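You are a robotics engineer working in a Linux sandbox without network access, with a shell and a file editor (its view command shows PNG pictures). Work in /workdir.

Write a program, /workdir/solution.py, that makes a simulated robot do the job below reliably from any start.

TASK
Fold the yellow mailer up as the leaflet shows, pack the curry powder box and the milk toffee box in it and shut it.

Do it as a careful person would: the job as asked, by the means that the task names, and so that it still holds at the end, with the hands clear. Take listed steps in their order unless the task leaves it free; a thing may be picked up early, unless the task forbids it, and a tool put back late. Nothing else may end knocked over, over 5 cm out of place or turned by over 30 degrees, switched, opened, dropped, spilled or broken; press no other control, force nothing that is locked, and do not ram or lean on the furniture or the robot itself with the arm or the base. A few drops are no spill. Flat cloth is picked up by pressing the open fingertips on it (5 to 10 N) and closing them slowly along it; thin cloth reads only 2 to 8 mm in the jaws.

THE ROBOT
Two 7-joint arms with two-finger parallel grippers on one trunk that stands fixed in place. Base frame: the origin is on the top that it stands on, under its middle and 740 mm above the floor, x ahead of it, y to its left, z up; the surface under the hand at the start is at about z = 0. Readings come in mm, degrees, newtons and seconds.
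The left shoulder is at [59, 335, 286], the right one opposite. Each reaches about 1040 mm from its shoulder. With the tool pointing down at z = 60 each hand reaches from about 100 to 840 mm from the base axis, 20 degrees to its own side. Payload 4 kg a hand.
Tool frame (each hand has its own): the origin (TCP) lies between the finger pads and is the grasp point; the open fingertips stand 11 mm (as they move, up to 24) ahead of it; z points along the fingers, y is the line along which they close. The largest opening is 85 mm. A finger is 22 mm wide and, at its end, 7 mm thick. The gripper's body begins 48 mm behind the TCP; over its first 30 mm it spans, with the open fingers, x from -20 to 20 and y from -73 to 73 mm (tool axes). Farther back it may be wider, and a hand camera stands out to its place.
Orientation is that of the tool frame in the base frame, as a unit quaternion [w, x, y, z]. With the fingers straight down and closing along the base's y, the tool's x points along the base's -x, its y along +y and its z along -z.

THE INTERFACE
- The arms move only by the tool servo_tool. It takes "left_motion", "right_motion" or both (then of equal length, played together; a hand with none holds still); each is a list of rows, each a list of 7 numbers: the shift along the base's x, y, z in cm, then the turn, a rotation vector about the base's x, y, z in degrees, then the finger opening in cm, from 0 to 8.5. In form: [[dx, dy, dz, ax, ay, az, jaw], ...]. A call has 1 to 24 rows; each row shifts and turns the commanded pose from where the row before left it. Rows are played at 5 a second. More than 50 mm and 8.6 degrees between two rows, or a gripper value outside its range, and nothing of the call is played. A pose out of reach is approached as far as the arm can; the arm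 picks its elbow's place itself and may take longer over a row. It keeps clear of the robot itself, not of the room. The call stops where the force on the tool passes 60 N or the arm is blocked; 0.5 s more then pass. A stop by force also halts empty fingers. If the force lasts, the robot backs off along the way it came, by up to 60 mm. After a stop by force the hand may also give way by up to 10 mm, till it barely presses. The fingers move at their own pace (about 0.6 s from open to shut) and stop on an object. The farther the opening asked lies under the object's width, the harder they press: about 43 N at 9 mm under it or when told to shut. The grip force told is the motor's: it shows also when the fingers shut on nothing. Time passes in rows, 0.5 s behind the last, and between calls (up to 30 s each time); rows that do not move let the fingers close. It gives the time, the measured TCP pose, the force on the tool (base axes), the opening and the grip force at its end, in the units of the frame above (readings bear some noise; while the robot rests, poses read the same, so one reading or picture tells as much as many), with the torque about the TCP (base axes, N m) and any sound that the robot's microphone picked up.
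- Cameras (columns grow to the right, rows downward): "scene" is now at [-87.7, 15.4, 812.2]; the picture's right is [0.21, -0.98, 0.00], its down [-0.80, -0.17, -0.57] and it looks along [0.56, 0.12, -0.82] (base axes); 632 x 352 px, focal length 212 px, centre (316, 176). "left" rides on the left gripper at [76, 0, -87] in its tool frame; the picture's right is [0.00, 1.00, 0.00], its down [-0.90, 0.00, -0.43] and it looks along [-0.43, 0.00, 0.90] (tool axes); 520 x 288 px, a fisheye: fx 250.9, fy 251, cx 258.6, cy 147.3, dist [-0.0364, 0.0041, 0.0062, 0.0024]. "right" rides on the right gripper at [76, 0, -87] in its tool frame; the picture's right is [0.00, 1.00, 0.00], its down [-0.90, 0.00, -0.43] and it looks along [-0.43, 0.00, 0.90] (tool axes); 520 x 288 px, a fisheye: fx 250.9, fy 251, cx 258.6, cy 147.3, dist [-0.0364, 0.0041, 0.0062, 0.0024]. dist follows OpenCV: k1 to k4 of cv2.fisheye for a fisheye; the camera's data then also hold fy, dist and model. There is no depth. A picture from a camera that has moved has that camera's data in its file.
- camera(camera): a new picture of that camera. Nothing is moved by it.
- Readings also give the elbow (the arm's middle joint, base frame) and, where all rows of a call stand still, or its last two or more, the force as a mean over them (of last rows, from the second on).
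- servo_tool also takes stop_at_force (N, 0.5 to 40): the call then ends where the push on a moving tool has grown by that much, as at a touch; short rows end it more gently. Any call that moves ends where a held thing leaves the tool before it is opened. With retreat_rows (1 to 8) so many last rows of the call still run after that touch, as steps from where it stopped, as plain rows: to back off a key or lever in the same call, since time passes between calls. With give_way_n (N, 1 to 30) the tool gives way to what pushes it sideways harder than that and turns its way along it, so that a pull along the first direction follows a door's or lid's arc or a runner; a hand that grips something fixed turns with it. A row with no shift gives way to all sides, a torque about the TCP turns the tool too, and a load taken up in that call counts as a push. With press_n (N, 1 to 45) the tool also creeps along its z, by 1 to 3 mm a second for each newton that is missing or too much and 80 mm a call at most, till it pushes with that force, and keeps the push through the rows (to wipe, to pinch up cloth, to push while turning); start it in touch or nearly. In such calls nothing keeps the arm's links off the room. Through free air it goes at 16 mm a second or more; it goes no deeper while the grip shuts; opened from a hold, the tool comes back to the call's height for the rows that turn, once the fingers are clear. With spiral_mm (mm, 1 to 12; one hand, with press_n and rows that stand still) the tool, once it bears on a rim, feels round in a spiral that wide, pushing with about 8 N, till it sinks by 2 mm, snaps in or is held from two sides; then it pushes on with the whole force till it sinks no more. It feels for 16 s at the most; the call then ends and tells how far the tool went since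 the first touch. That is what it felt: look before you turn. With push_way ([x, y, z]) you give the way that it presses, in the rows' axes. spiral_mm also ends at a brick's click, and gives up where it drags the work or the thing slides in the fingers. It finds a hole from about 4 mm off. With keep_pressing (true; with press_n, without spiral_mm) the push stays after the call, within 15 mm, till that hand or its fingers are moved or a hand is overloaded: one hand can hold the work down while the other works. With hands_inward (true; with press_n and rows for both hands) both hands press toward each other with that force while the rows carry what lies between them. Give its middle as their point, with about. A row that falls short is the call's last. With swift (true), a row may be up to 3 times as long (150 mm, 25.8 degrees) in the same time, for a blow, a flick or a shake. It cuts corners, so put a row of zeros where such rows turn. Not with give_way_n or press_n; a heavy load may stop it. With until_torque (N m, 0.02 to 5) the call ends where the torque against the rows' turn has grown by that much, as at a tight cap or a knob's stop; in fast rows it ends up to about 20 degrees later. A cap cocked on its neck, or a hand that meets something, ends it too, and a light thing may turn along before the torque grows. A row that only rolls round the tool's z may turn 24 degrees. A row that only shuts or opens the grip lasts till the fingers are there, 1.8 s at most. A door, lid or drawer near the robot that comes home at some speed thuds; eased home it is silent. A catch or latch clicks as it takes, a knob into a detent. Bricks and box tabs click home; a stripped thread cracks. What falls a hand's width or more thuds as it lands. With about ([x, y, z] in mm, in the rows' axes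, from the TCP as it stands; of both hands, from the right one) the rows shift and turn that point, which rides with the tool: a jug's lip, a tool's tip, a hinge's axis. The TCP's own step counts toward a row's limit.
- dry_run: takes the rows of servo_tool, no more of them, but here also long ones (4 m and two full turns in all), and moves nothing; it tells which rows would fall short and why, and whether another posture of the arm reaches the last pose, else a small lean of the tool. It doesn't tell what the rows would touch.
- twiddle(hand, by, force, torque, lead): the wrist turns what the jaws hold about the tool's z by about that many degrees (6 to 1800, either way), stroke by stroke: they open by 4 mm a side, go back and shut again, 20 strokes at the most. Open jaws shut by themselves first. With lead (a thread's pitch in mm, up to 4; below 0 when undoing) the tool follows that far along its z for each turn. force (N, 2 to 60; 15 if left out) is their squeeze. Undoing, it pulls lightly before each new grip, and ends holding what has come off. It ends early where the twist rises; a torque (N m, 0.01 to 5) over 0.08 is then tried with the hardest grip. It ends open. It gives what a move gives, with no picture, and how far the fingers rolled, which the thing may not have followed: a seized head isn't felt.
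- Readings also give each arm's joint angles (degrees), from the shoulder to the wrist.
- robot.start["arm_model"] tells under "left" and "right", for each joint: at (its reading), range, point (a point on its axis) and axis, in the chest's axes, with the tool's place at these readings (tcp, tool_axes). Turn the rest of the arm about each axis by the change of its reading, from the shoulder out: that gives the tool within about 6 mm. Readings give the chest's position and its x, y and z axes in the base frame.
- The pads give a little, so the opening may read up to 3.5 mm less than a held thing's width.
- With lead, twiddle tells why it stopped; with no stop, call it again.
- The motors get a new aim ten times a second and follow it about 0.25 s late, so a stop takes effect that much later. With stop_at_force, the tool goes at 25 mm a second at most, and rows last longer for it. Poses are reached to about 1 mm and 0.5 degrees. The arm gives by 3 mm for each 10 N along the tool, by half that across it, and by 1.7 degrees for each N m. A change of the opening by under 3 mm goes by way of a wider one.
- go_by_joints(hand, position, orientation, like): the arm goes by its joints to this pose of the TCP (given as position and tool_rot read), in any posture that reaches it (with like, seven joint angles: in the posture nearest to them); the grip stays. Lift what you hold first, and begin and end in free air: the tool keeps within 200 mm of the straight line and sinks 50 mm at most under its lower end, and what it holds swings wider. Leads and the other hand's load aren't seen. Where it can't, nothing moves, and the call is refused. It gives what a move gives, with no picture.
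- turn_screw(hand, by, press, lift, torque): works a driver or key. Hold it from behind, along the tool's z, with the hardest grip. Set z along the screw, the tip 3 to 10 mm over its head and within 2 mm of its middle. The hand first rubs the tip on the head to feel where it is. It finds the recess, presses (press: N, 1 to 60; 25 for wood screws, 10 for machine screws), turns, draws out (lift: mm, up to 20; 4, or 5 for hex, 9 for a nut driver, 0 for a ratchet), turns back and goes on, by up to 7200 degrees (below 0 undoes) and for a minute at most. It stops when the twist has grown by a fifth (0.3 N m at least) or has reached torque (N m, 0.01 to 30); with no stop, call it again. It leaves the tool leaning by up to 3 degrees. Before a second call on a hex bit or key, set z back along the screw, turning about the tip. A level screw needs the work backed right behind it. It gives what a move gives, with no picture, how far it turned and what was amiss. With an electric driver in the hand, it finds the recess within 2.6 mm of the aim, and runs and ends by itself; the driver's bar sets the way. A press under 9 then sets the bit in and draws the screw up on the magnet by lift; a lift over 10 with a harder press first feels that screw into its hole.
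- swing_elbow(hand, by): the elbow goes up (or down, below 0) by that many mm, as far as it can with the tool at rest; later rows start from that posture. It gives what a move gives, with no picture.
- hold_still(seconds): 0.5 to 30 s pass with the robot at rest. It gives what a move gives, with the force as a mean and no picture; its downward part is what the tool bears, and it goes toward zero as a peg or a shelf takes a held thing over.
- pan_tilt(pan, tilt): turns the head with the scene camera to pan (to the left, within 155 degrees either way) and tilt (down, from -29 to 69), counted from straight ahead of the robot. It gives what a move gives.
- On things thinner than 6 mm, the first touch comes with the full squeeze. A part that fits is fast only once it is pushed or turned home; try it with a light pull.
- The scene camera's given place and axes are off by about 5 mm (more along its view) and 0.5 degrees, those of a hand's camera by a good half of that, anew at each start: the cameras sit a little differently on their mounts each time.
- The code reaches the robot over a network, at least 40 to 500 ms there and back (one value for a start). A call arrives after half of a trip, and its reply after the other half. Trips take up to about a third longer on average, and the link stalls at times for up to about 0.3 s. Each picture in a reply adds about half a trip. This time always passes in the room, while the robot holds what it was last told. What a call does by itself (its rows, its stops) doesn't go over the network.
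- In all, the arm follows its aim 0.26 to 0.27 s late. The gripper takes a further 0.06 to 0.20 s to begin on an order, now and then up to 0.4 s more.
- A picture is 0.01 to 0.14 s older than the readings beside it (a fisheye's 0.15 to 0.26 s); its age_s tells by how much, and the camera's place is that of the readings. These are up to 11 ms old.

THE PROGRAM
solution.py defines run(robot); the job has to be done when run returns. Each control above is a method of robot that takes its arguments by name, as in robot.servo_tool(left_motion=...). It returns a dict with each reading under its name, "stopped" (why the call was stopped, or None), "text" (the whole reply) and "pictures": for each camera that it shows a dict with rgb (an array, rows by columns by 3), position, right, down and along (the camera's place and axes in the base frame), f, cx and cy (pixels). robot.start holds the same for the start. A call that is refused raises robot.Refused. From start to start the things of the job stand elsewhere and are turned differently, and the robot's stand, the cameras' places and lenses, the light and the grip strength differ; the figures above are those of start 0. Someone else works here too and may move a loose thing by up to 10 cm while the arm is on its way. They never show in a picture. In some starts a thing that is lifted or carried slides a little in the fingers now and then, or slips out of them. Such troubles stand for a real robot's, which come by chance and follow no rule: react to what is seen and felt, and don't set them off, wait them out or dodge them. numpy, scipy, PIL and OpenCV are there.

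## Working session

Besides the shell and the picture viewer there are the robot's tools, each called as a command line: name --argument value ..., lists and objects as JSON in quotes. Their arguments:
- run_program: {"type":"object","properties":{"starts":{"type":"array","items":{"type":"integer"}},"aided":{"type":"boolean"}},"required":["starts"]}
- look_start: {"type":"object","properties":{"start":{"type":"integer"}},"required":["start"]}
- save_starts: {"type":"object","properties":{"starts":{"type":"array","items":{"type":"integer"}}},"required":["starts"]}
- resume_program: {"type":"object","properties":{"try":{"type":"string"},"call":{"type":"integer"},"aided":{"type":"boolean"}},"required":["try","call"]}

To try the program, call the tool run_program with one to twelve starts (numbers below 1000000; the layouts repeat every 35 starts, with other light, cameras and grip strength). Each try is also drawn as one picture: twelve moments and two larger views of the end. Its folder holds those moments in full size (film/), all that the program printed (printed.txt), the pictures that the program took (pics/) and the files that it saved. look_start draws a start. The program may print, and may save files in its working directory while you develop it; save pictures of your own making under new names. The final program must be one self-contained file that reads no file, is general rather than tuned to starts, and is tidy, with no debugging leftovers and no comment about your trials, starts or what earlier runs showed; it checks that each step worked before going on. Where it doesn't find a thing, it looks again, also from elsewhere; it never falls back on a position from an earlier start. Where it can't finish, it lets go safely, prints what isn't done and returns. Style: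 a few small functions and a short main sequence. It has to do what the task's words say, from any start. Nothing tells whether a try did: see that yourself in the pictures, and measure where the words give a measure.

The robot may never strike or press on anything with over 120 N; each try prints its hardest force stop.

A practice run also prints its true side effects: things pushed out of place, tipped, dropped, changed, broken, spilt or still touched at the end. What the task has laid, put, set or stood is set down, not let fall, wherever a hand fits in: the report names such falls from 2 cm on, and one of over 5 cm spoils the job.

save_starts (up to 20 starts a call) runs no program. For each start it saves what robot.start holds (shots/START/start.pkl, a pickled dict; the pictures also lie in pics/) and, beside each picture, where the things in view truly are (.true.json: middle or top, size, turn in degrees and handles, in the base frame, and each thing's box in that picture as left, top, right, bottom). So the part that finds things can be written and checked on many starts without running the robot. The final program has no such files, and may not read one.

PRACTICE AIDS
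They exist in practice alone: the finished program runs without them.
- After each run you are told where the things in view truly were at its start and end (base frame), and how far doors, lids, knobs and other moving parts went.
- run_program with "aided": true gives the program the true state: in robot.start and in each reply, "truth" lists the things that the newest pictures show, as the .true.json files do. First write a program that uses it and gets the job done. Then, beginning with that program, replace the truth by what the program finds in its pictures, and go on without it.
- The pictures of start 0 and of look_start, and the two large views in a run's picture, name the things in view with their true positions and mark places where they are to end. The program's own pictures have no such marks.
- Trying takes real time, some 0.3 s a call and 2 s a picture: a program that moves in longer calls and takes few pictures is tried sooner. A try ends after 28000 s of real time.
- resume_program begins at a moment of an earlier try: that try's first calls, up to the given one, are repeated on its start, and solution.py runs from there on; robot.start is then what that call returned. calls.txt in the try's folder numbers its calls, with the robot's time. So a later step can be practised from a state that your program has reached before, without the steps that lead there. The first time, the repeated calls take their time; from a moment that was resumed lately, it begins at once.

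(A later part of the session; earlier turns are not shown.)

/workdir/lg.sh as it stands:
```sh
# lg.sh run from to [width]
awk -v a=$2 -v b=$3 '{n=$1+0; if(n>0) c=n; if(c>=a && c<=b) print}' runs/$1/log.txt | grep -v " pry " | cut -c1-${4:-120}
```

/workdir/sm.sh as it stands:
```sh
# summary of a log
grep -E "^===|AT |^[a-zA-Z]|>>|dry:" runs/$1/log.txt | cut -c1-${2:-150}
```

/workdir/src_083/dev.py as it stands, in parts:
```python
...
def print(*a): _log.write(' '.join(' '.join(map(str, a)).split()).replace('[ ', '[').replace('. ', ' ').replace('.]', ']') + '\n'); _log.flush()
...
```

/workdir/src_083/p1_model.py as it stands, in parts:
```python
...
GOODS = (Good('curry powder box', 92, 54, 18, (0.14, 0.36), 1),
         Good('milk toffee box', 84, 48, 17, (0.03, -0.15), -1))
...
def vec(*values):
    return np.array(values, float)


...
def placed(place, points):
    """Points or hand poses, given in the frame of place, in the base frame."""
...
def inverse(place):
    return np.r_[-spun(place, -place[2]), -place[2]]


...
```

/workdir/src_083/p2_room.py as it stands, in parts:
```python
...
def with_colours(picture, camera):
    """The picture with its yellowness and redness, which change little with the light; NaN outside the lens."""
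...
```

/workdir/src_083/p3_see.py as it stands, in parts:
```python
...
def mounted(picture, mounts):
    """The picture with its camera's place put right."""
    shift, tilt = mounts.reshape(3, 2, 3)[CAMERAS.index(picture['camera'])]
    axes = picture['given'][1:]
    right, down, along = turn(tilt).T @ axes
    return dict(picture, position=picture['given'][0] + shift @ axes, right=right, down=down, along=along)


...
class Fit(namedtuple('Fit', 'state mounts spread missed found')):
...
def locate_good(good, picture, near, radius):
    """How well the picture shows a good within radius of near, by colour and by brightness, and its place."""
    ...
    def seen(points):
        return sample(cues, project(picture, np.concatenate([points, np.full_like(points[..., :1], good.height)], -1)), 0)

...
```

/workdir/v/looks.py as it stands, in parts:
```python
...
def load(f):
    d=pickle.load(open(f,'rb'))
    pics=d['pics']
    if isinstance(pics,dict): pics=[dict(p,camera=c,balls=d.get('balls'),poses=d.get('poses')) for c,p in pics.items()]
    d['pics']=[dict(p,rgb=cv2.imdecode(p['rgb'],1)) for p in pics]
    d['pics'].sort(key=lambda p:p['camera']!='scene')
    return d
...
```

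View /workdir/runs/084_start0/film.png

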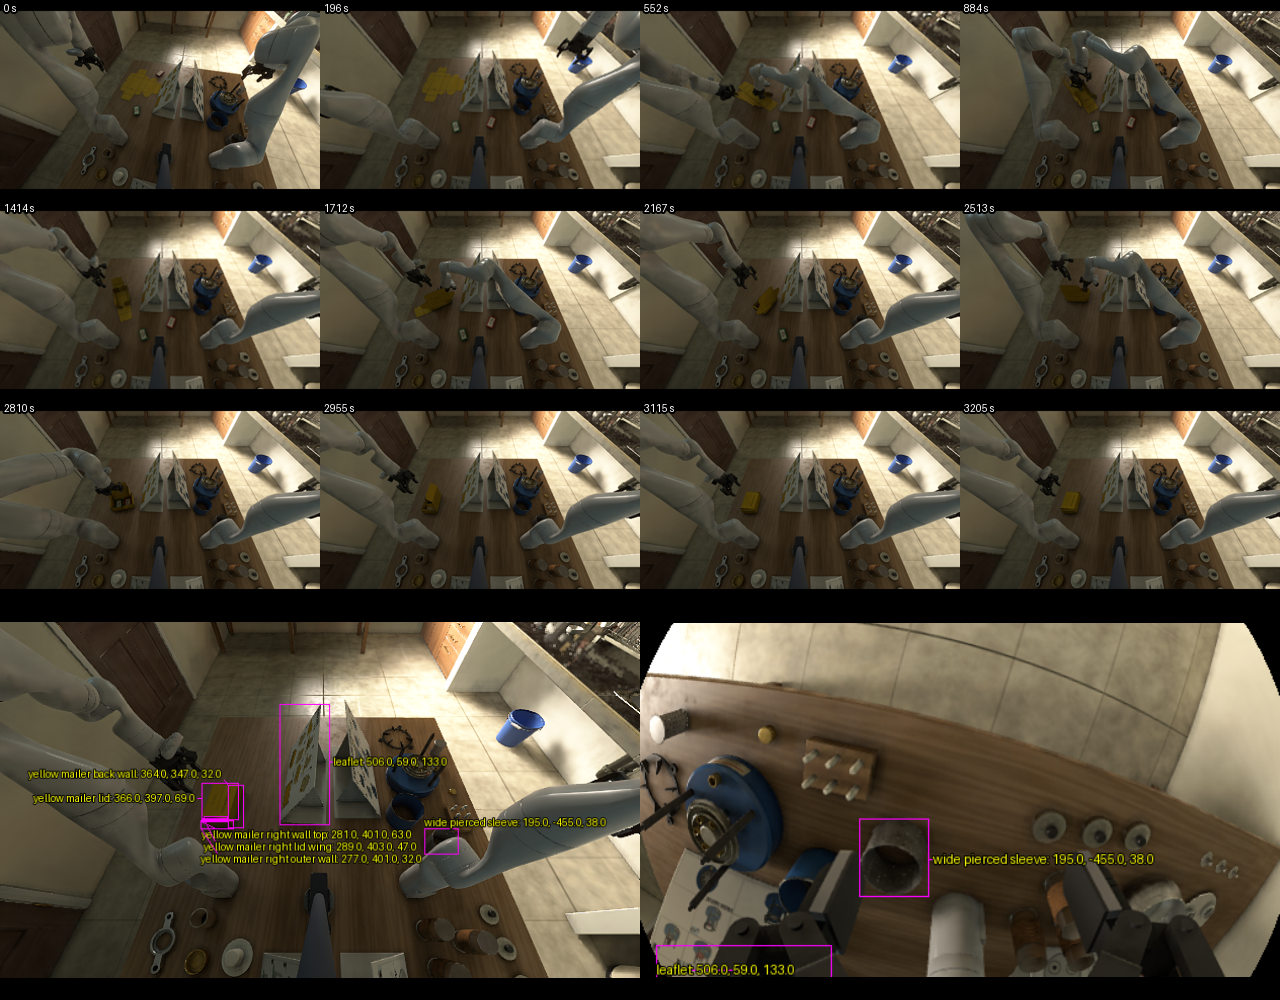

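```bash
cd /workdir/v; cat > lk.py <<'E'
# lk.py run n1 n2 ... : hand pictures of these looks
import sys,pickle,cv2,numpy as np
run=sys.argv[1]; ims=[]
for n in sys.argv[2:]:
    L=pickle.load(open(f'../runs/{run}/look{int(n):04d}.pkl','rb'))
    for p in L['pics']:
        if p['camera']!='scene':
            im=cv2.imdecode(p['rgb'],1)[...,::-1].copy(); im=np.clip(im*1.4,0,255).astype(np.uint8); cv2.putText(im,n,(5,20),0,.6,(255,255,255),2); ims.append(im)
while len(ims)%3: ims.append(0*ims[0])
cv2.imwrite('lk.png',np.vstack([np.hstack(ims[i:i+3]) for i in range(0,len(ims),3)]))
E
grep LOOK ../runs/084_start0/log.txt | awk '$1>970 && $1<1270' | cut -c1-60; python lk.py 084_start0 $(grep LOOK ../runs/084_start0/log.txt | awk '$1>970 && $1<1270 {print $1}' | sed -n '1p;4p;8p;12p;$p') 1247
```

```text
984 LOOK [364 282 -211] F=98 B=84 L=7 fe+=90 be+=90 o+=90 t+
1006 LOOK [485 324 -271] F=90 B=84 L=8 fe+=90 be+=90 o+=90 t
1020 LOOK [484 323 -271] F=90 B=83 L=8 fe+=90 be+=90 o+=90 t
1047 LOOK [483 322 -271] F=90 B=84 L=11 fe+=90 be+=90 w+=77 
1065 LOOK [442 362 -271] F=90 B=83 L=12 fe+=90 be+=90 w+=77 
1079 LOOK [443 362 -271] F=90 B=83 L=12 fe+=90 be+=90 w+=77 
1107 LOOK [441 362 -271] F=89 B=83 L=8 fe+=90 be+=90 w+=93 o
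1125 LOOK [402 367 -421] F=89 B=84 L=9 fe+=90 be+=90 w+=92 o
1143 LOOK [403 366 -421] F=90 B=84 L=9 fe+=90 be+=90 w+=93 o
1170 LOOK [404 367 -421] F=89 B=85 L=6 fe+=90 be+=90 w+=92 o
1188 LOOK [364 309 -436] F=90 B=82 L=10 fe+=90 be+=90 w+=92 
1200 LOOK [364 313 -436] F=88 B=84 L=11 fe+=90 be+=90 w+=92 
1225 LOOK [365 314 -436] F=88 B=85 T=44 fe+=90 be+=90 w+=92 
1247 LOOK [365 397 -541] F=90 B=84 T=43 fe+=90 be+=90 w+=92 
1262 LOOK [365 400 -542] F=89 B=84 T=44 fe+=90 be+=90 w+=92 
```

View /workdir/v/lk.png

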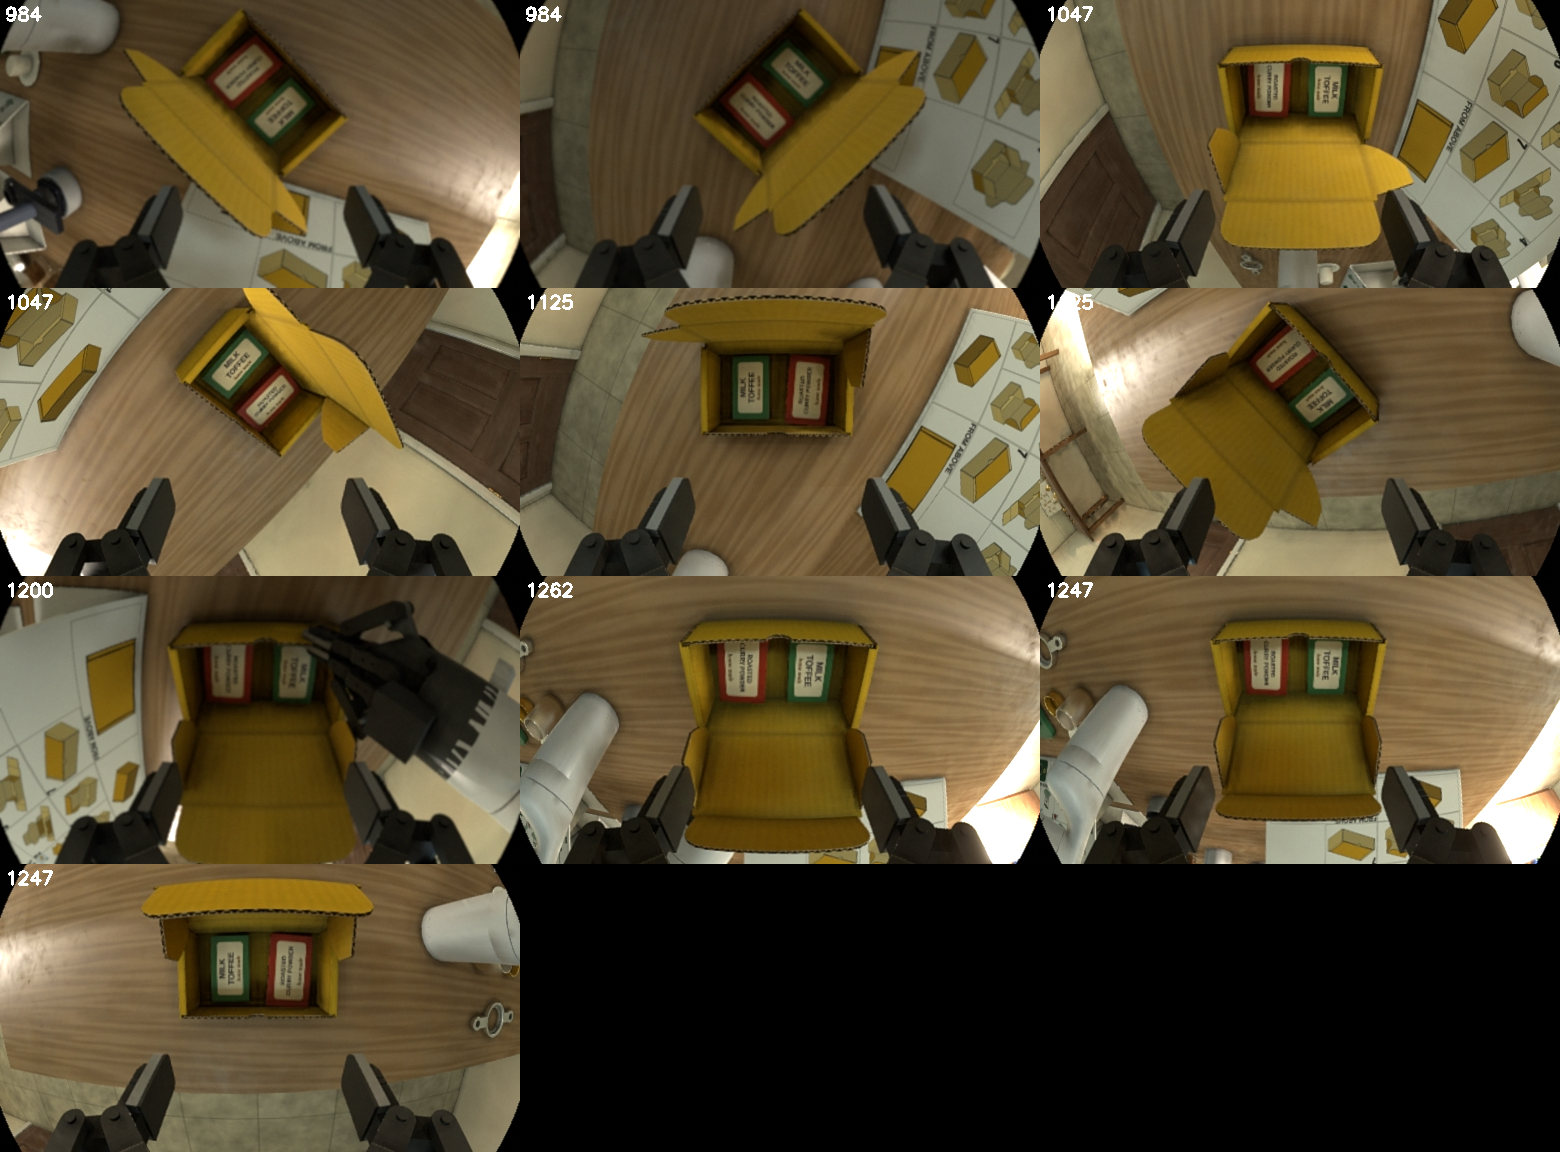

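```bash
cd /workdir/v; cat > gl.py <<'E'
# gl.py run from: goods in the mailer frame at each look
from rt import *
import glob,re
run=sys.argv[1]
for f in sorted(glob.glob(f'../runs/{run}/look*.pkl')):
    n=int(f[-8:-4])
    if n<int(sys.argv[2]): continue
    L=pickle.load(open(f,'rb')); st=sorted(glob.glob(f'../runs/{run}/state*.pkl'),key=lambda s:abs(int(re.findall(r'state(\d+)',s)[0])-n))[0]; S=pickle.load(open(st,'rb')); o=[]
    for p in L['pics']:
        if p['camera']=='scene': continue
        p=mounted(with_colours(dict(p,rgb=cv2.imdecode(p['rgb'],1)),p['camera']),S['mounts'][0])
        for g in GOODS:
            sc,pl=locate_good(g._replace(height=g.height+3),p,placed(L['tplace'],vec(35*g.side,5)),30)
            q=placed(inverse(L['tplace']),pl); o.append('%s(%.1f,%.1f,%.0f|%.2f)'%(g.name[0],q[0],q[1],(pl[2]-L['tplace'][2])%180,sc))
    b.print(n,*o)
E
python gl.py 084_start0 980 | head -16; python gl.py 084_start12 1050 | head; for s in 24 18; do grep "GOOD" ../runs/084_start$s/log.txt | tail -3; done
```

```text
984 c(38.4,1.2,88|0.73) m(-33.7,2.9,90|0.69) c(38.0,1.0,87|0.73) m(-33.5,2.4,90|0.69)
1006 c(38.4,-17.4,87|0.47) m(-33.0,6.5,91|0.64) c(37.4,-17.5,87|0.38) m(-33.6,-17.5,92|0.31)
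1020 c(37.9,9.6,88|0.59) m(-34.1,-18.0,88|0.24)
1047 c(42.6,-0.9,86|0.66) m(-32.5,3.5,90|0.65) c(41.6,-0.9,86|0.72) m(-33.6,-17.5,90|0.32)
1065 c(42.6,-0.9,86|0.65) m(-32.9,27.5,90|0.29) c(40.9,-17.4,86|0.44) m(-33.4,27.5,89|0.26)
1079 c(42.1,-1.4,86|0.67) m(-33.4,27.5,90|0.31)
1107 c(42.6,-1.4,86|0.65) m(-32.5,3.5,90|0.65) c(40.9,-17.4,86|0.44) m(-33.4,27.5,89|0.26)
1125 c(41.7,20.2,78|0.35) m(-37.0,4.4,90|0.71) c(40.4,10.6,86|0.56) m(-35.9,4.4,90|0.68)
1143 c(41.7,20.2,78|0.38) m(-37.3,4.0,90|0.67) c(41.3,20.4,78|0.35) m(-37.5,3.5,90|0.71)
1170 c(40.4,10.6,86|0.56) m(-36.1,5.0,90|0.68) c(42.1,19.9,78|0.35) m(-36.6,4.2,90|0.71)
1188 c(36.8,-18.6,84|0.45) m(-37.1,2.9,90|0.71) c(41.4,20.4,84|0.40) m(-36.1,6.8,90|0.52)
1200 c(37.8,-18.9,84|0.48) m(-35.4,3.5,90|0.58)
1225 c(37.8,-18.9,84|0.43) m(-35.7,4.2,89|0.70) c(37.8,-18.9,84|0.49) m(-35.1,4.5,90|0.61)
1247 c(40.6,-2.9,86|0.65) m(-34.9,0.5,90|0.63) c(40.1,-2.9,86|0.74) m(-34.9,0.5,90|0.70)
1262 c(40.8,-2.8,86|0.65) m(-34.3,0.5,90|0.63)
1295 c(58.9,38.4,10|0.00) m(-6.1,36.0,2|0.00) c(63.9,36.0,2|0.00) m(-6.1,36.0,2|0.00)
1052 c(43.7,-2.1,88|0.62) m(-33.6,1.6,94|0.62)
1079 c(43.3,-2.4,88|0.64) m(-34.3,1.7,94|0.63) c(43.0,-2.7,88|0.74) m(-34.7,1.4,94|0.70)
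1097 c(49.0,23.6,76|0.26) m(-33.2,2.7,94|0.63) c(48.5,23.8,76|0.25) m(-33.0,2.0,94|0.70)
1112 c(49.0,23.6,76|0.26) m(-33.2,2.7,94|0.63)
1145 c(73.8,22.3,159|0.00) m(3.8,22.3,159|0.00) c(73.8,22.3,159|0.00) m(3.8,22.3,159|0.00)
887 GOOD curry [260 -37 1] M [36 8] moved 1 e(2.0,1.0)
898 GOOD milk [258 511 122] M [586 3] moved 3 e(1.8,-0.2)
917 GOOD milk [257 -111 1] M [-37 11] moved 4 e(-1.1,-1.0)
888 GOOD milk [242 422 160] M [420 -369] moved 3 e(-0.8,-0.8)
909 GOOD milk [227 301 160] M [333 -283] moved 0 e(-0.4,0.1)
926 GOOD milk [216 -169 36] M [-35 10] moved 2 e(-2.3,0.4)
```

```bash
cd /workdir; ./lg.sh 084_start0 899 925 130; ./lg.sh 084_start0 1107 1125 130;  ./lg.sh 084_start0 1225 1247 130; ls runs/084_start0 | grep -v pkl; grep -c . runs/084_start0/calls.txt
```

```text
899 GOOD curry [202 -89 155] M [-290 341] moved 2 e(0.1,0.9)
903 pick_up R[-288 341 16] f[1 -0 -0] |
905 pick_up R[-289 342 20] f[0 1 0] j52.5 |
912 touch R[36 1 16] f[-1 -0 -0] j52.5 |
913 pack_good R[35 7 19] f[0 0 -1] j52.5 | m[-0 4 1 1]
914 grip R[35 8 20] f[0 0 -1] j60.8 | m[-0 6 2 0]
915 release R[33 7 105] f[-0 1 1] j60.8 |
920 GOOD curry [343 354 26] M [36 10] moved 3 e(-0.5,-1.5)
1107 LOOK [441 362 -271] F=89 B=83 L=8 fe+=90 be+=90 w+=93 o+=89 t+=82 i+=97 fe-=90 be-=90 o-=89 t-=82 i-=97 | v2 s0.77 2s e(-2.4,
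1112 pinch_front L[-1 -52 29] f[0 -1 0] j3.0 |
1113 slide L[-25 84 31] f[0 1 -2] j3.0 | m[3 41 -150 0]
1115 slide L[-2 -50 85] f[1 1 0] j49.8 | m[-2 1 -0 0]
1125 LOOK [402 367 -421] F=89 B=84 L=9 fe+=90 be+=90 w+=92 o+=89 t+=82 i+=97 fe-=90 be-=90 o-=89 t-=82 i-=97 | v2 s0.77 5s e(1.5,-
1125 AT bend wing [402 367 -421] -1 left [5 0 0] [2 19 180] t=2637 cpu=19
1225 LOOK [365 314 -436] F=88 B=85 T=44 fe+=90 be+=90 w+=92 o+=89 t+=82 i+=97 fe-=90 be-=90 w-=94 o-=89 t-=82 i-=97 | v2 s0.75 6s 
1234 pinch_front L[2 -52 28] f[0 1 -1] j2.8 | m[1 0 0 0]
1235 slide L[-129 32 32] f[0 1 -2] j2.8 | m[-79 19 -105 1]
1236 grip L[-129 32 35] f[1 -1 1] j49.9 | L=1
1237 slide L[0 -53 85] f[1 0 -0] j49.9 | m[-0 -2 0 0]
1247 LOOK [365 397 -541] F=90 B=84 T=43 fe+=90 be+=90 w+=92 o+=89 t+=82 i+=97 fe-=90 be-=90 w-=94 o-=89 t-=82 i-=97 | v2 s0.82 6s 
1247 AT shut lid [365 397 -541] 1 left [30 30 90] [0 49 180] [0 0 135] t=2967 cpu=22
calls.txt
film
film.png
log.txt
pics
printed.txt
solution.py
1346
```

```bash
cd /workdir; python - <<'E'
import json,glob
for s in (0,1,15):
  f=sorted(glob.glob(f'shots/{s}/pics/*scene.true.json')+glob.glob(f'shots/{s}/*scene.true.json'))[0]
  d=json.load(open(f))
  d=d if isinstance(d,list) else d.get('things',d)
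  for t in d:
    if 'inside' in t['name'] or 'box' in t['name'] or t['name']=='yellow mailer': print(t)
E
ls start0/pics
```

```text
{'name': 'yellow mailer', 'centre': [608.0, 417.0, 2.0], 'size': [176.0, 103.0, 3.0], 'yaw': 174.0, 'tilt': 0, 'foot_top_z': [0.0, 3.0], 'box': [250, 129, 284, 157]}
{'name': 'curry powder box', 'centre': [795.0, 200.0, 9.0], 'size': [92.0, 54.0, 18.0], 'yaw': -25.0, 'tilt': 0, 'foot_top_z': [0.0, 18.0], 'box': [307, 116, 325, 131]}
{'name': 'yellow mailer inside', 'top': [607.0, 413.0, 3.0], 'size': [132.0, 76.0], 'yaw': 174.0}
{'name': 'milk toffee box', 'centre': [302.0, 297.0, 9.0], 'size': [84.0, 48.0, 17.0], 'yaw': -159.0, 'tilt': 0, 'foot_top_z': [0.0, 17.0], 'box': [264, 187, 276, 207]}
{'name': 'yellow mailer', 'centre': [209.0, 39.0, 2.0], 'size': [176.0, 103.0, 3.0], 'yaw': 96.0, 'tilt': 0, 'foot_top_z': [0.0, 3.0], 'box': [299, 166, 347, 195]}
{'name': 'curry powder box', 'centre': [188.0, -357.0, 9.0], 'size': [92.0, 54.0, 18.0], 'yaw': 165.0, 'tilt': 0, 'foot_top_z': [0.0, 18.0], 'box': [420, 188, 443, 217]}
{'name': 'yellow mailer inside', 'top': [205.0, 38.0, 3.0], 'size': [132.0, 76.0], 'yaw': 96.0}
{'name': 'milk toffee box', 'centre': [214.0, 454.0, 9.0], 'size': [84.0, 48.0, 17.0], 'yaw': 40.0, 'tilt': 0, 'foot_top_z': [0.0, 17.0], 'box': [211, 149, 229, 169]}
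{'name': 'yellow mailer', 'centre': [92.0, -134.0, 2.0], 'size': [176.0, 103.0, 3.0], 'yaw': -90.0, 'tilt': 0, 'foot_top_z': [0.0, 3.0], 'box': [318, 173, 373, 208]}
{'name': 'curry powder box', 'centre': [230.0, 150.0, 9.0], 'size': [92.0, 54.0, 18.0], 'yaw': -115.0, 'tilt': 0, 'foot_top_z': [0.0, 18.0], 'box': [245, 149, 275, 172]}
{'name': 'yellow mailer inside', 'top': [96.0, -134.0, 3.0], 'size': [132.0, 76.0], 'yaw': -90.0}
{'name': 'milk toffee box', 'centre': [201.0, -301.0, 9.0], 'size': [84.0, 48.0, 17.0], 'yaw': -126.0, 'tilt': 0, 'foot_top_z': [0.0, 17.0], 'box': [373, 144, 401, 167]}
000_left.json
000_left.png
000_right.json
000_right.png
000_scene.json
000_scene.png
```

```bash
cd /workdir/v; cat > tl.py <<'E'
# tl.py run...: when other things moved
import pickle,glob,re,sys,numpy as np
for run in sys.argv[1:]:
    last={}
    for f in sorted(glob.glob(f'../runs/{run}/state*.pkl'),key=lambda s:int(re.findall(r'state(\d+)',s)[0])):
        S=pickle.load(open(f,'rb'))
        for k,t in S['T'].items():
            if 'mailer' in k or 'box' in k or 'centre' not in t: continue
            c=tuple(t['centre'][:2]); seen=last.setdefault(k,[])
            if c not in seen:
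                if seen and min(np.hypot(c[0]-a,c[1]-b) for a,b in seen)<100: print(run,S['n'],k,c,t['yaw'],t['tilt'])
                seen.append(c)
E
python tl.py $(cd ../runs; ls -d 084_*); cd ..; ./sm.sh 084_start0 130 | head -16
```

```text
SURVEY [608 419 -186] [787 200 156] [304 302 20] [795 200 -25] [302 297 -159]
131 AT fold wall [494 439 -201] -1 left [20 30 45] [0 0 -90] [-20 -20 180] t=315 cpu=41
210 AT lift lid [456 381 -306] -1 left [-10 -10 -90] [0 0 90] [0 25 0] t=463 cpu=10
285 AT fold wall [459 386 -307] -1 left [-20 20 135] [10 25 90] t=590 cpu=1
329 AT fold ear [478 377 -315] ('front ear', 1) left [-30 0 270] [0 -25 270] t=688 cpu=11
370 AT fold ear [478 341 -325] ('back ear', -1) right [20 0 0] [-36 -6 -145] t=789 cpu=5
429 AT fold ear [479 341 -325] ('back ear', 1) left [-20 0 180] [31 -6 325] t=949 cpu=1
484 AT fold ear [422 348 -190] ('front ear', -1) left [10 10 0] [-5 -25 -90] t=1098 cpu=12
570 AT rais side [422 331 -160] -1 left [10 10 -90] [0 0 180] [-25 0 -90] t=1300 cpu=19
650 AT lock side [423 335 -145] -1 left [0 -3 -90] [-25 -6 -90] [0 -20 -90] [0 -3 -90] t=1482 cpu=25
>> heard: click
718 AT fold ear [388 337 -240] ('front ear', 1) left [-20 0 180] [0 -25 270] t=1668 cpu=26
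759 AT rais side [389 339 -240] 1 left [-10 0 180] [0 0 0] [25 0 270] t=1758 cpu=0
822 AT lock side [390 343 -240] 1 left [-20 0 180] [25 -6 270] [0 -20 270] t=1881 cpu=0
>> heard: click
890 AT pack packing [369 326 -242] right [-15 0 270] t=2045 cpu=9
```

```bash
cd /workdir; for s in 4 22; do echo == $s; ./sm.sh 084_start$s 130 | tail -12; done;  n=$(grep "AT bend wing" runs/084_start22/log.txt | head -1 | cut -d' ' -f1); ./lg.sh 084_start22 $n 1400 190 | cut -c1-200| sed 's/fe+=90 be+=90//; s/o+=.. t+=.. i+=.. fe-=90 be-=90//; s/o-=.. t-=.. i-=..//' | tail -32
```

```text
== 4
>> heard: click
894 AT pack packing [355 224 -161] left [-15 0 270] t=2171 cpu=2
944 AT pack packing [417 258 -192] left [15 0 -90] t=2284 cpu=12
refused go_by_joints it found no way there; nothing moved
1008 AT bend wing [359 269 -135] -1 left [25 0 0] [7 19 150] t=2434 cpu=15
1075 AT bend wing [311 215 -150] -1 left [25 0 0] [2 14 180] t=2642 cpu=31
1137 AT bend wing [355 273 0] 1 left [-5 0 180] [-2 19 0] t=2835 cpu=18
1192 AT bend flap [276 228 30] 1 left [-5 0 180] [30 5 -2] t=3000 cpu=22
1253 AT shut lid [535 265 45] 1 left [-30 30 90] [0 48 0] [0 0 0] t=3165 cpu=21
1301 AT shut lid [536 263 45] 1 left [-20 20 90] [0 -0 0] [0 0 0] t=3295 cpu=0
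1348 AT shut lid [540 260 45] 1 left [-20 20 90] [0 0 0] [0 0 0] t=3417 cpu=0
END cpu 541
== 22
764 AT lock side [373 244 -160] -1 left [20 0 0] [-25 -6 -90] [0 -20 -90] t=1691 cpu=0
>> heard: click
833 AT pack packing [375 246 -160] left [-15 0 270] t=1840 cpu=3
882 AT pack packing [416 265 -190] left [15 0 -90] t=1940 cpu=11
931 AT bend wing [336 281 -132] -1 left [25 0 0] [7 19 150] t=2069 cpu=24
997 AT bend wing [395 264 -12] 1 left [-5 0 180] [-2 19 30] t=2261 cpu=28
1052 AT bend flap [396 326 34] 1 left [-35 0 180] [-0 1 0] t=2414 cpu=23
1114 AT shut lid [514 367 64] 1 left [-30 30 90] [0 50 0] [0 0 0] t=2562 cpu=17
1162 AT shut lid [513 368 64] 1 left [-30 20 90] [0 1 0] [0 0 0] t=2676 cpu=0
bending a wing: there is no room for the hands
bending a wing: there is no room for the hands
END cpu 461
1135 shut_lid L[0 -18 68] f[-0 -5 3] j60.9 | L=81 T=67
1136 touch L[0 -18 65] f[0 -1 3] j59.7 | L=85 T=54
1138 shut_lid L[1 -18 94] f[0 -0 0] j59.7 | L=67
1139 travel L[1 -21 112][-0 -2 -0] j59.6 | L=55
1140 grip L[0 -20 106] f[-0 0 -1] | B=88 L=64 t-=88
1141 travel L[0 -25 85][-0 -0 0] | L=77
1142 touch L[-0 -27 67] f[-1 0 3] | B=91 L=87 T=40
1144 press_lid L[0 -26 97] f[-0 0 1] | L=67
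1145 let_go R[1 69 21] f[0 0 1] |
1146 let_go R[-0 69 86] f[-1 -0 -1] |
1153 travel L[0 -29 119][0 -2 -14] | L=55
1162 LOOK [513 368 64] F=96 B=91 L=54 T=41  w+=94  w-=91  | v2 s0.82 6s e(-1.3,0.4,0.1)
1162 AT shut lid [513 368 64] 1 left [-30 20 90] [0 1 0] [0 0 0] t=2676 cpu=0
1172 shut_lid R[-1 63 14] f[-0 0 0] | L=53
1177 LOOK [514 367 64] F=96 B=91 L=54 T=43  w+=94  w-=91  | v1 s0.79 0s e(-1.0,1.1,-0.1)
1182 shut_lid L[1 -20 69] f[-0 -2 1] j59.5 | L=82 T=65 i-=91 i+=91 m[-1 3 1 0]
1183 touch L[1 -19 67] f[1 0 -0] j71.1 | T=52
1184 grip L[1 -20 65] f[1 -1 2] j59.1 | L=85 T=59
1185 shut_lid L[1 -21 95] f[-1 -1 1] j60.4 | L=66 T=56
1186 grip L[1 -20 89] f[-0 1 1] | L=72 m[-1 0 1 0]
1187 travel L[0 -25 85][-0 -0 0] | L=75
1188 touch L[-0 -26 67] f[1 -0 1] | L=87 T=42
1190 press_lid L[-1 -24 96] f[0 -0 -1] | L=67
1191 let_go R[-1 66 20] f[-1 -0 -1] |
1192 let_go R[-1 66 86] f[0 0 -0] |
1200 travel L[-0 -30 130][0 -5 -30] | L=53
1217 LOOK [515 368 65] F=75 B=91 L=54 T=42  w+=74  w-=90  | v4 s0.82 48s e(-1.2,1.1,0.3) !F=91 !w+=92
bending a wing: there is no room for the hands
1226 LOOK [515 368 65] F=85 B=90 L=55 T=41  w+=75  w-=91  | v2 s0.89 2s e(-1.1,0.8,0.3) !F=91 !w+=92
bending a wing: there is no room for the hands
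1235 LOOK [515 368 65] F=90 B=91 L=54 T=42  w+=75  w-=91  | v2 s0.80 1s e(-1.3,0.4,0.2) !w+=92
END cpu 461
```

```bash
cd /workdir; f() { sed 's/fe+=90 be+=90//; s/o+=.. t+=.. i+=.. fe-=90 be-=90//; s/o-=.. t-=.. i-=..//'; }; for s in 22 4 10 12 5 7 8 13 18; do echo == $s; n=$(grep "AT shut" runs/084_start$s/log.txt | head -1 | cut -d' ' -f1); ./lg.sh 084_start$s $n $((n+29)) 190 | f | grep -v "let_go\|press_lid" | cut -c1-120; done
```

```text
== 22
1114 LOOK [514 367 64] F=91 B=84 T=44  w+=94  w-=91  | v2 s0.82 3s e(-1.5,0.0,0.1)
1114 AT shut lid [514 367 64] 1 left [-30 30 90] [0 50 0] [0 0 0] t=2562 cpu=17
1124 shut_lid R[0 62 14] f[1 1 -0] | m[-1 -3 0 0]
1129 LOOK [516 367 64] F=90 B=85 T=44  w+=94  w-=91  | v1 s0.79 0s e(-1.3,-0.8,0.0)
1134 shut_lid L[-0 -15 95] f[1 -5 4] j46.9 | B=91 T=104 L=57 m[-1 5 0 0]
1135 shut_lid L[0 -18 68] f[-0 -5 3] j60.9 | L=81 T=67
1136 touch L[0 -18 65] f[0 -1 3] j59.7 | L=85 T=54
1138 shut_lid L[1 -18 94] f[0 -0 0] j59.7 | L=67
1139 travel L[1 -21 112][-0 -2 -0] j59.6 | L=55
1140 grip L[0 -20 106] f[-0 0 -1] | B=88 L=64 t-=88
1141 travel L[0 -25 85][-0 -0 0] | L=77
1142 touch L[-0 -27 67] f[-1 0 3] | B=91 L=87 T=40
== 4
1253 LOOK [535 265 45] F=89 B=85 T=43  w+=93  w-=87  | v2 s0.83 4s e(0.0,2.2,-0.1)
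1253 AT shut lid [535 265 45] 1 left [-30 30 90] [0 48 0] [0 0 0] t=3165 cpu=21
1262 shut_lid R[0 62 13] f[0 -1 -0] | m[0 -3 -0 0]
1267 LOOK [539 261 45] F=89 B=85 T=44  w+=93  w-=87  | v1 s0.81 0s e(-0.1,2.5,0.3)
1272 shut_lid L[0 -15 94] f[-0 -3 3] j46.8 | B=91 T=99 L=55 w-=88 i-=89 i+=91 m[1 7 0 0]
1273 shut_lid L[0 -18 69] f[0 -3 4] j60.5 | L=80 T=64
1274 touch L[-0 -18 64] f[0 -1 3] j60.0 | L=86 T=49
1276 shut_lid L[1 -16 93] f[1 -0 0] j59.9 | L=69
1277 travel L[1 -19 112][0 -2 -0] j59.9 | L=56
1278 grip L[0 -18 107] f[0 0 1] | B=87 T=53 L=65 t+=88 m[-0 5 0 0]
1279 travel L[0 -25 85][-0 -0 -0] | L=78
1280 touch L[-0 -26 67] f[-0 0 2] | B=91 L=87 T=39
== 10
1092 LOOK [404 410 -535] F=90 B=83 T=43  w+=90  w-=94  | v2 s0.82 1s e(1.1,-0.1,0.4)
1092 AT shut lid [404 410 -535] 1 left [30 30 90] [0 52 180] [0 0 135] t=2478 cpu=17
1101 shut_lid R[0 63 14] f[0 -1 -1] | m[1 -2 0 0]
1106 LOOK [404 411 -535] F=90 B=83 T=44  w+=90  w-=94  | v1 s0.74 0s e(0.6,-0.8,0.4)
1107 travel L[20 18 311][-2 3 -94] | i+=89
1111 shut_lid L[-1 -15 100] f[-0 -5 3] j45.9 | B=91 T=107 L=53 m[1 2 -1 0]
1112 shut_lid L[-1 -18 70] f[0 -2 1] j60.5 | L=80 T=99
shutting the lid: the lid jammed
== 12
1097 LOOK [387 470 -878] F=90 B=83 T=43  w+=95  w-=92  | v2 s0.87 2s e(-1.6,0.5,0.2)
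1097 AT shut lid [387 470 -878] 1 left [30 30 90] [0 48 180] [0 0 135] t=2633 cpu=14
1107 shut_lid R[-0 64 15] f[-0 -1 -0] | m[-1 -2 0 0]
1112 LOOK [387 472 -878] F=89 B=84 T=44  w+=95  w-=91  | v1 s0.82 0s e(-1.4,0.4,0.2)
1117 shut_lid L[-1 -14 94] f[-1 -4 2] j46.0 | B=91 T=109 L=55 m[-1 4 -1 0]
1118 shut_lid L[0 -18 69] f[2 -5 9] j53.9 | L=81 T=102
1119 touch L[1 -17 64] f[1 -1 1] j59.7 | L=90 T=90 t+=89
1120 grip L[1 -17 64] f[1 0 -1] j59.7 | m[-2 2 -1 0]
1121 shut_lid L[0 -17 95] f[-0 1 0] j59.7 |
1126 touch L[-1 -26 60] f[2 0 11] | L=93 T=86
== 5
1155 LOOK [542 311 58] F=91 B=83 T=43  w+=86  w-=89  | v2 s0.84 2s e(-1.0,-1.4,-0.5)
1155 AT shut lid [542 311 58] 1 left [-30 30 90] [0 52 0] [0 0 0] t=2663 cpu=18
1164 shut_lid R[-0 63 14] f[1 1 -0] |
1169 LOOK [543 310 58] F=90 B=83 T=43  w+=86  w-=89  | v1 s0.77 0s e(-0.9,-0.5,-0.3)
1175 shut_lid L[-1 -14 105] f[1 -4 3] j46.7 | B=91 T=102 L=50 w+=88 m[-2 3 -0 0]
1176 shut_lid L[1 -19 69] f[0 -2 5] j59.9 | L=79 T=99 m[-1 1 -0 0]
1177 touch L[1 -18 66] f[1 -2 0] j59.7 | L=85 T=94 t-=89
1179 shut_lid L[1 -17 94] f[0 0 0] j60.1 | m[-0 -1 1 0]
1183 touch L[-1 -25 60] f[-1 -0 3] | L=92 T=88
== 7
1166 LOOK [509 276 46] F=90 B=84 T=43  w+=92  w-=91  | v2 s0.83 4s e(0.3,1.1,-0.5)
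1166 AT shut lid [509 276 46] 1 left [-30 40 90] [0 53 0] [0 0 0] t=2798 cpu=18
1177 shut_lid R[-0 63 13] f[0 1 -0] | m[1 -1 -1 0]
1182 LOOK [510 275 45] F=89 B=84 T=43  w+=92  w-=91  | v1 s0.80 0s e(1.1,0.8,-0.2)
1187 shut_lid L[2 -15 107] f[-1 -5 3] j47.0 | B=91 T=93 L=53 i-=91 m[2 4 -0 1]
1188 shut_lid L[-0 -16 67] f[-1 -2 4] j59.9 | L=84 T=95 t+=89
1189 touch L[-0 -16 64] f[-1 -1 3] j58.8 | L=90 T=90
1191 shut_lid L[-0 -13 93] f[0 0 0] j59.9 |
1195 touch L[-0 -25 60] f[-1 0 1] | L=92 T=88
== 8
1258 LOOK [533 356 423] F=91 B=84 T=42  w+=93  w-=92  | v2 s0.85 1s e(-0.1,1.1,0.0)
1258 AT shut lid [533 356 423] 1 left [-30 30 90] [0 52 0] [0 0 0] t=3013 cpu=16
1268 shut_lid R[-0 64 14] f[0 1 -0] | m[0 -2 0 0]
1273 LOOK [535 355 423] F=89 B=85 T=43  w+=92  w-=92  | v1 s0.80 0s e(0.4,0.0,0.1)
1279 shut_lid L[-1 -15 106] f[1 -5 3] j46.1 | B=91 T=94 L=52 m[-0 5 0 0]
1280 shut_lid L[1 -16 67] f[-1 -1 4] j59.5 | L=82 T=96
1281 touch L[1 -18 62] f[-0 0 13] j60.4 | L=89 T=90 i-=90 m[1 4 0 0]
1283 shut_lid L[-0 -16 85] f[0 1 -1] j59.2 | m[1 -9 0 13]
1284 travel L[-0 -18 111][0 -2 0] j59.4 | m[-1 -5 -2 0]
1287 touch L[-0 -25 61] f[-2 3 10] | L=91 T=88
== 13
1119 LOOK [184 118 330] F=90 B=84 T=45  w+=94  w-=90  | v2 s0.86 2s e(0.6,-1.9,-0.4)
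1119 AT shut lid [184 118 330] 1 left [40 30 90] [0 52 0] [0 0 0] t=2668 cpu=14
1128 shut_lid R[1 63 15] f[0 -0 -1] |
1134 LOOK [184 117 330] F=90 B=84 T=46  w+=94  w-=90  | v1 s0.79 0s e(0.4,-0.6,-0.5)
1139 shut_lid L[1 -14 99] f[1 -4 4] j46.5 | B=91 T=108 L=51 m[1 3 1 0]
1140 shut_lid L[-1 -17 68] f[0 0 5] j61.3 | L=80 T=99
1141 touch L[-1 -18 65] f[-1 -1 3] j60.4 | L=86 T=94
1143 shut_lid L[-1 -16 94] f[0 -0 1] j60.1 | m[-1 1 -0 0]
1147 touch L[-0 -25 60] f[1 -1 2] | L=92 T=88
== 18
1112 LOOK [192 -124 -147] F=90 B=84 T=43  w+=94  w-=91  | v2 s0.83 4s e(-1.2,-0.4,0.5)
1112 AT shut lid [192 -124 -147] 1 right [-40 30 90] [0 52 180] [0 0 135] t=2685 cpu=19
1118 shut_lid L[-0 63 15] f[-0 1 -1] | m[-2 -2 0 0]
1124 LOOK [193 -123 -147] F=88 B=84 T=44  w+=93  w-=92  | v1 s0.81 0s e(-1.0,-1.2,0.3)
1129 shut_lid R[-1 -14 100] f[1 -4 4] j46.1 | B=91 T=110 L=53 t+=90 m[-2 2 0 0]
1130 shut_lid R[1 -18 70] f[0 -4 12] j56.7 | L=77 T=108 t-=90
1131 touch R[1 -18 66] f[3 -3 6] j61.1 | L=83 T=96
1133 shut_lid R[2 -17 84] f[0 0 -0] j60.1 | L=80 T=99
1138 touch R[0 -25 61] f[1 -0 2] | L=92 T=88
```

```bash
cd /workdir; f() { sed 's/fe+=90 be+=90//; s/o+=.. t+=.. i+=.. fe-=90 be-=90//; s/o-=.. t-=.. i-=..//'; }; for s in 12 10 18; do echo == $s; grep -B9 -A3 "passed its limit at .* (the readings.*measured one" runs/084_start$s/log.txt | grep -v "^raising\|^locking" | f | cut -c1-170; done
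```

```text
== 12
612 let_go R[83 10 2] f[-0 0 6] j27.4 |
613 let_go R[84 11 81] f[-0 -1 -1] j26.1 |
630 LOOK [366 387 -481] F=90 B=85 fe+=84 be+=88 fe-=90 be-=90  | v2 s0.79 10s e(0.3,1.0,0.3) !fe+=72
635 pinch_front L[1 -51 30] f[0 -0 1] j3.0 |
636 slide L[65 -27 31] f[0 0 -0] j3.0 | m[78 23 -15 1]
638 slide L[-1 -52 83] f[-0 -0 1] j50.2 | m[0 -2 0 0]
648 LOOK [344 309 -496] F=90 B=85 L=6 fe+=83 be+=88 fe-=90 be-=90  | v2 s0.77 9s e(0.2,1.1,0.3) !fe+=72
648 AT rais side [344 309 -496] 1 right [-20 0 180] [0 0 180] [25 0 270] t=1530 cpu=21
652 travel L[-70 -24 67][-16 -2 -168] | t-=92 i-=87 m[11 12 -4 0]
>> stopped (left hand): the force on the tool passed its limit at 89 N (the readings are from after the stop); the commanded pose is now the measured one
653 let_go L[-71 -25 72] f[-0 0 -0] |
654 let_go L[-71 -25 92] f[1 0 0] |
667 LOOK [345 294 -500] F=91 B=85 L=6 fe+=71 be+=85 fe-=90 be-=90  | v2 s0.77 11s e(0.4,0.4,0.3)
== 10
626 let_go R[84 10 3] f[-1 -1 8] j27.3 |
627 let_go R[86 13 80] f[-1 0 -0] j26.9 | m[-2 7 -3 0]
644 LOOK [358 309 -143] F=84 B=87 fe+=89 be+=86 fe-=90 be-=90 w-=-6  | v2 s0.82 8s e(1.2,-0.9,0.0)
649 pinch_front L[-1 -52 31] f[-0 0 0] j2.6 | F=90 B=86
650 slide L[13 -49 30] f[0 1 1] j2.6 | m[2 1 15 0]
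652 slide L[0 -52 83] f[0 -0 0] j49.8 | m[1 0 0 0]
662 LOOK [359 308 -128] F=89 B=87 fe+=88 be+=86 fe-=90 be-=90 w-=-6  | v2 s0.83 8s e(1.0,-1.6,-0.0)
662 AT rais side [359 308 -128] 1 right [-20 0 180] [0 0 180] [25 0 270] t=1446 cpu=24
666 travel L[-72 -19 65][-16 -3 -168] | t-=93 i-=87 m[15 8 -1 0]
>> stopped (left hand): the force on the tool passed its limit at 81 N (the readings are from after the stop); the commanded pose is now the measured one
667 let_go L[-72 -19 70] f[0 0 0] |
668 let_go L[-72 -20 90] f[-0 0 0] |
682 LOOK [357 290 -130] F=89 B=87 fe+=90 be+=87 fe-=90 be-=90 w-=-7  | v2 s0.79 11s e(0.2,-1.5,0.6)
== 18
602 let_go R[-86 9 84] f[1 1 -0] j26.0 | L=0
616 LOOK [204 124 -306] F=85 B=87  o+=90 t+=82 i+=97 fe-=82 be-=87 | v2 s0.83 9s e(0.7,-0.1,-0.1)
621 pinch_front L[0 -52 29] f[-1 -1 1] j3.0 | F=90
622 slide L[-25 -101 31] f[-0 -0 -0] j3.0 | m[-68 -75 60 0]
624 slide L[-0 -52 85] f[0 -0 1] j50.0 | m[-1 -0 -0 0]
634 LOOK [223 24 -246] F=89 B=88  o+=90 t+=82 i+=97 fe-=83 be-=88 | v2 s0.79 4s e(-0.8,-1.5,-0.2)
634 AT rais side [223 24 -246] -1 right [10 -10 -45] [0 0 180] [-25 0 -90] t=1489 cpu=18
639 touch L[36 -8 9] f[-0 -0 0] | m[3 -3 -0 0]
644 travel R[-230 -84 238][-19 -5 -145] | m[6 -4 -1 0]
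>> stopped (left hand): the force on the tool passed its limit at 62 N (the readings are from after the stop); the commanded pose is now the measured one
645 let_go L[35 -8 11] f[-1 1 -0] |
646 let_go L[35 -9 86] f[0 -0 -0] |
659 LOOK [223 31 -247] F=87 B=88  o+=90 t+=82 i+=97 fe-=84 be-=88 | v2 s0.76 3s e(-1.1,-1.7,-0.4)
--
723 let_go L[33 -7 79] f[0 -0 0] | m[2 0 -1 0]
724 park L[150 -268 214] f[0 0 0] | o-=38
737 LOOK [219 -25 -248] F=89 B=87  o+=90 t+=82 i+=97 fe-=85 be-=89 o-=38 i-=20 | v2 s0.78 12s e(-1.1,-0.8,-0.1)
746 pinch_front L[-1 -52 30] f[-0 0 2] j2.8 |
747 slide L[-84 -64 30] f[1 -0 -0] j2.8 | m[-71 -14 -15 0]
749 slide L[-0 -51 84] f[-1 0 -0] j49.9 | m[-1 -0 -0 0]
759 LOOK [258 -85 -263] F=90 B=87  o+=90 t+=82 i+=97 fe-=85 be-=89 o-=38 i-=20 | v2 s0.75 5s e(-0.7,-1.3,-0.3)
759 AT lock side [258 -85 -263] -1 right [20 0 0] [-25 -6 -90] [0 -20 -90] t=1810 cpu=20
764 travel L[4 -51 67][27 4 5] j8.7 | m[-2 9 -0 2]
>> stopped (left hand): the force on the tool passed its limit at 60 N (the readings are from after the stop); the commanded pose is now the measured one
765 grip L[4 -49 68] f[0 0 -0] j32.8 | m[-2 10 -0 0]
766 let_go L[5 -52 74] f[-0 0 0] j32.8 |
767 let_go L[5 -53 94] f[-0 -0 -1] j32.8 |
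```

```bash
cd /workdir; f() { sed 's/fe+=90 be+=90//; s/o+=.. t+=.. i+=.. fe-=90 be-=90//; s/o-=.. t-=.. i-=..//'; }; for s in 4 7 22 8; do echo == $s; grep -B7 -A3 "^>> stopped in row" runs/084_start$s/log.txt | grep -v "^folding" | f | cut -c1-150; done
```

```text
== 4
323 touch R[-35 -9 5] f[-1 -0 1] |
324 grip R[-32 -8 4] f[-5 -1 14] | m[3 2 0 0]
325 grip R[-30 -8 3] f[-11 -0 28] | m[5 3 0 0]
330 LOOK [453 407 -303] F=90 B=84 L=13 fe+=-43 be+=-10 fe-=-44 be-=-10 | v1 s0.90 0s e(0.6,2.3,-0.0)
335 fold_ear L[86 -38 42] f[35 -4 -2] | fe+=96 F=93 o-=6 m[-4 -2 -4 5]
336 fold_ear L[84 -23 41] f[30 -8 -3] | m[-9 7 -0 5]
337 fold_ear L[68 -15 64] f[1 -0 3] | F=87 fe+=58 o-=0 L=11 m[-8 6 -0 0]
>> stopped in row 2 (right hand): the force on the tool passed its limit at 60 N (the readings are from after the stop); the commanded pose is now the
338 let_go L[66 -14 68] f[0 -0 -0] |
339 let_go L[66 -15 89] f[0 -0 -0] |
== 7
282 touch R[-35 -8 5] f[-0 -1 1] |
283 grip R[-32 -7 4] f[-4 -1 13] | m[3 2 0 0]
284 grip R[-30 -6 3] f[-12 -3 29] | m[6 3 0 0]
289 LOOK [461 405 -313] F=83 B=85 L=11 fe+=-43 be+=-12 fe-=-44 be-=-12 | v1 s0.87 0s e(0.5,1.6,0.2)
294 fold_ear L[84 -42 43] f[34 -7 0] | fe+=96 F=93 B=84 o-=6 m[-9 1 -3 5]
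295 fold_ear L[80 -23 42] f[28 -9 -3] | m[-18 14 2 5]
296 fold_ear L[70 -16 58] f[2 -1 4] | fe+=58 F=90 o-=0 m[-17 7 -1 0]
>> stopped in row 2 (right hand): the force on the tool passed its limit at 60 N (the readings are from after the stop); the commanded pose is now the
297 let_go L[68 -15 63] f[-0 0 1] |
298 let_go L[69 -14 86] f[-0 -0 0] |
== 22
312 LOOK [449 403 -284] F=90 B=83 L=12 fe+=-43 be+=-10 fe-=-43 be-=-11 | v2 s0.90 5s e(-0.7,1.0,0.2)
312 AT fold ear [449 403 -284] ('front ear', 1) left [-30 0 225] [0 -25 270] t=687 cpu=22
321 touch R[-34 -8 8] f[0 0 1] |
322 grip R[-32 -9 7] f[-5 2 14] | m[2 -0 0 0]
323 grip R[-30 -9 7] f[-11 3 29] | m[4 -1 0 0]
328 LOOK [452 408 -284] F=90 B=83 L=12 fe+=-42 be+=-10 fe-=-43 be-=-11 | v1 s0.92 0s e(-0.3,0.9,0.2)
333 fold_ear L[77 -27 38] f[0 0 -0] | fe+=131 F=80 m[-2 1 0 0]
>> stopped in row 16 (right hand): the force on the tool passed its limit at 60 N (the readings are from after the stop); the commanded pose is now th
334 let_go L[76 -28 44] f[1 0 -1] | m[-2 -1 0 0]
335 let_go L[76 -27 86] f[-0 -1 0] | fe+=77
== 8
331 touch R[34 -8 8] f[0 -0 0] |
332 grip R[32 -8 7] f[6 1 15] | m[-3 -1 0 0]
333 grip R[30 -9 7] f[12 2 29] | m[-5 -1 0 0]
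338 LOOK [358 428 -114] F=89 B=84 L=10 fe+=-43 be+=-12 fe-=-42 be-=-13 | v1 s0.87 0s e(-0.2,-1.2,-0.6)
344 fold_ear L[-93 -37 41] f[-31 -3 2] | fe-=89 F=93 o+=5 m[5 -0 -1 4]
345 fold_ear L[-90 -17 40] f[-32 -6 3] | m[11 10 -8 4]
346 fold_ear L[-67 -17 72] f[1 -1 0] | fe-=58 B=86 o+=0 m[10 3 -3 0]
>> stopped in row 2 (right hand): the force on the tool passed its limit at 60 N (the readings are from after the stop); the commanded pose is now the
347 let_go R[39 -8 12] f[0 0 0] |
348 let_go R[38 -8 86] f[1 1 0] |
```

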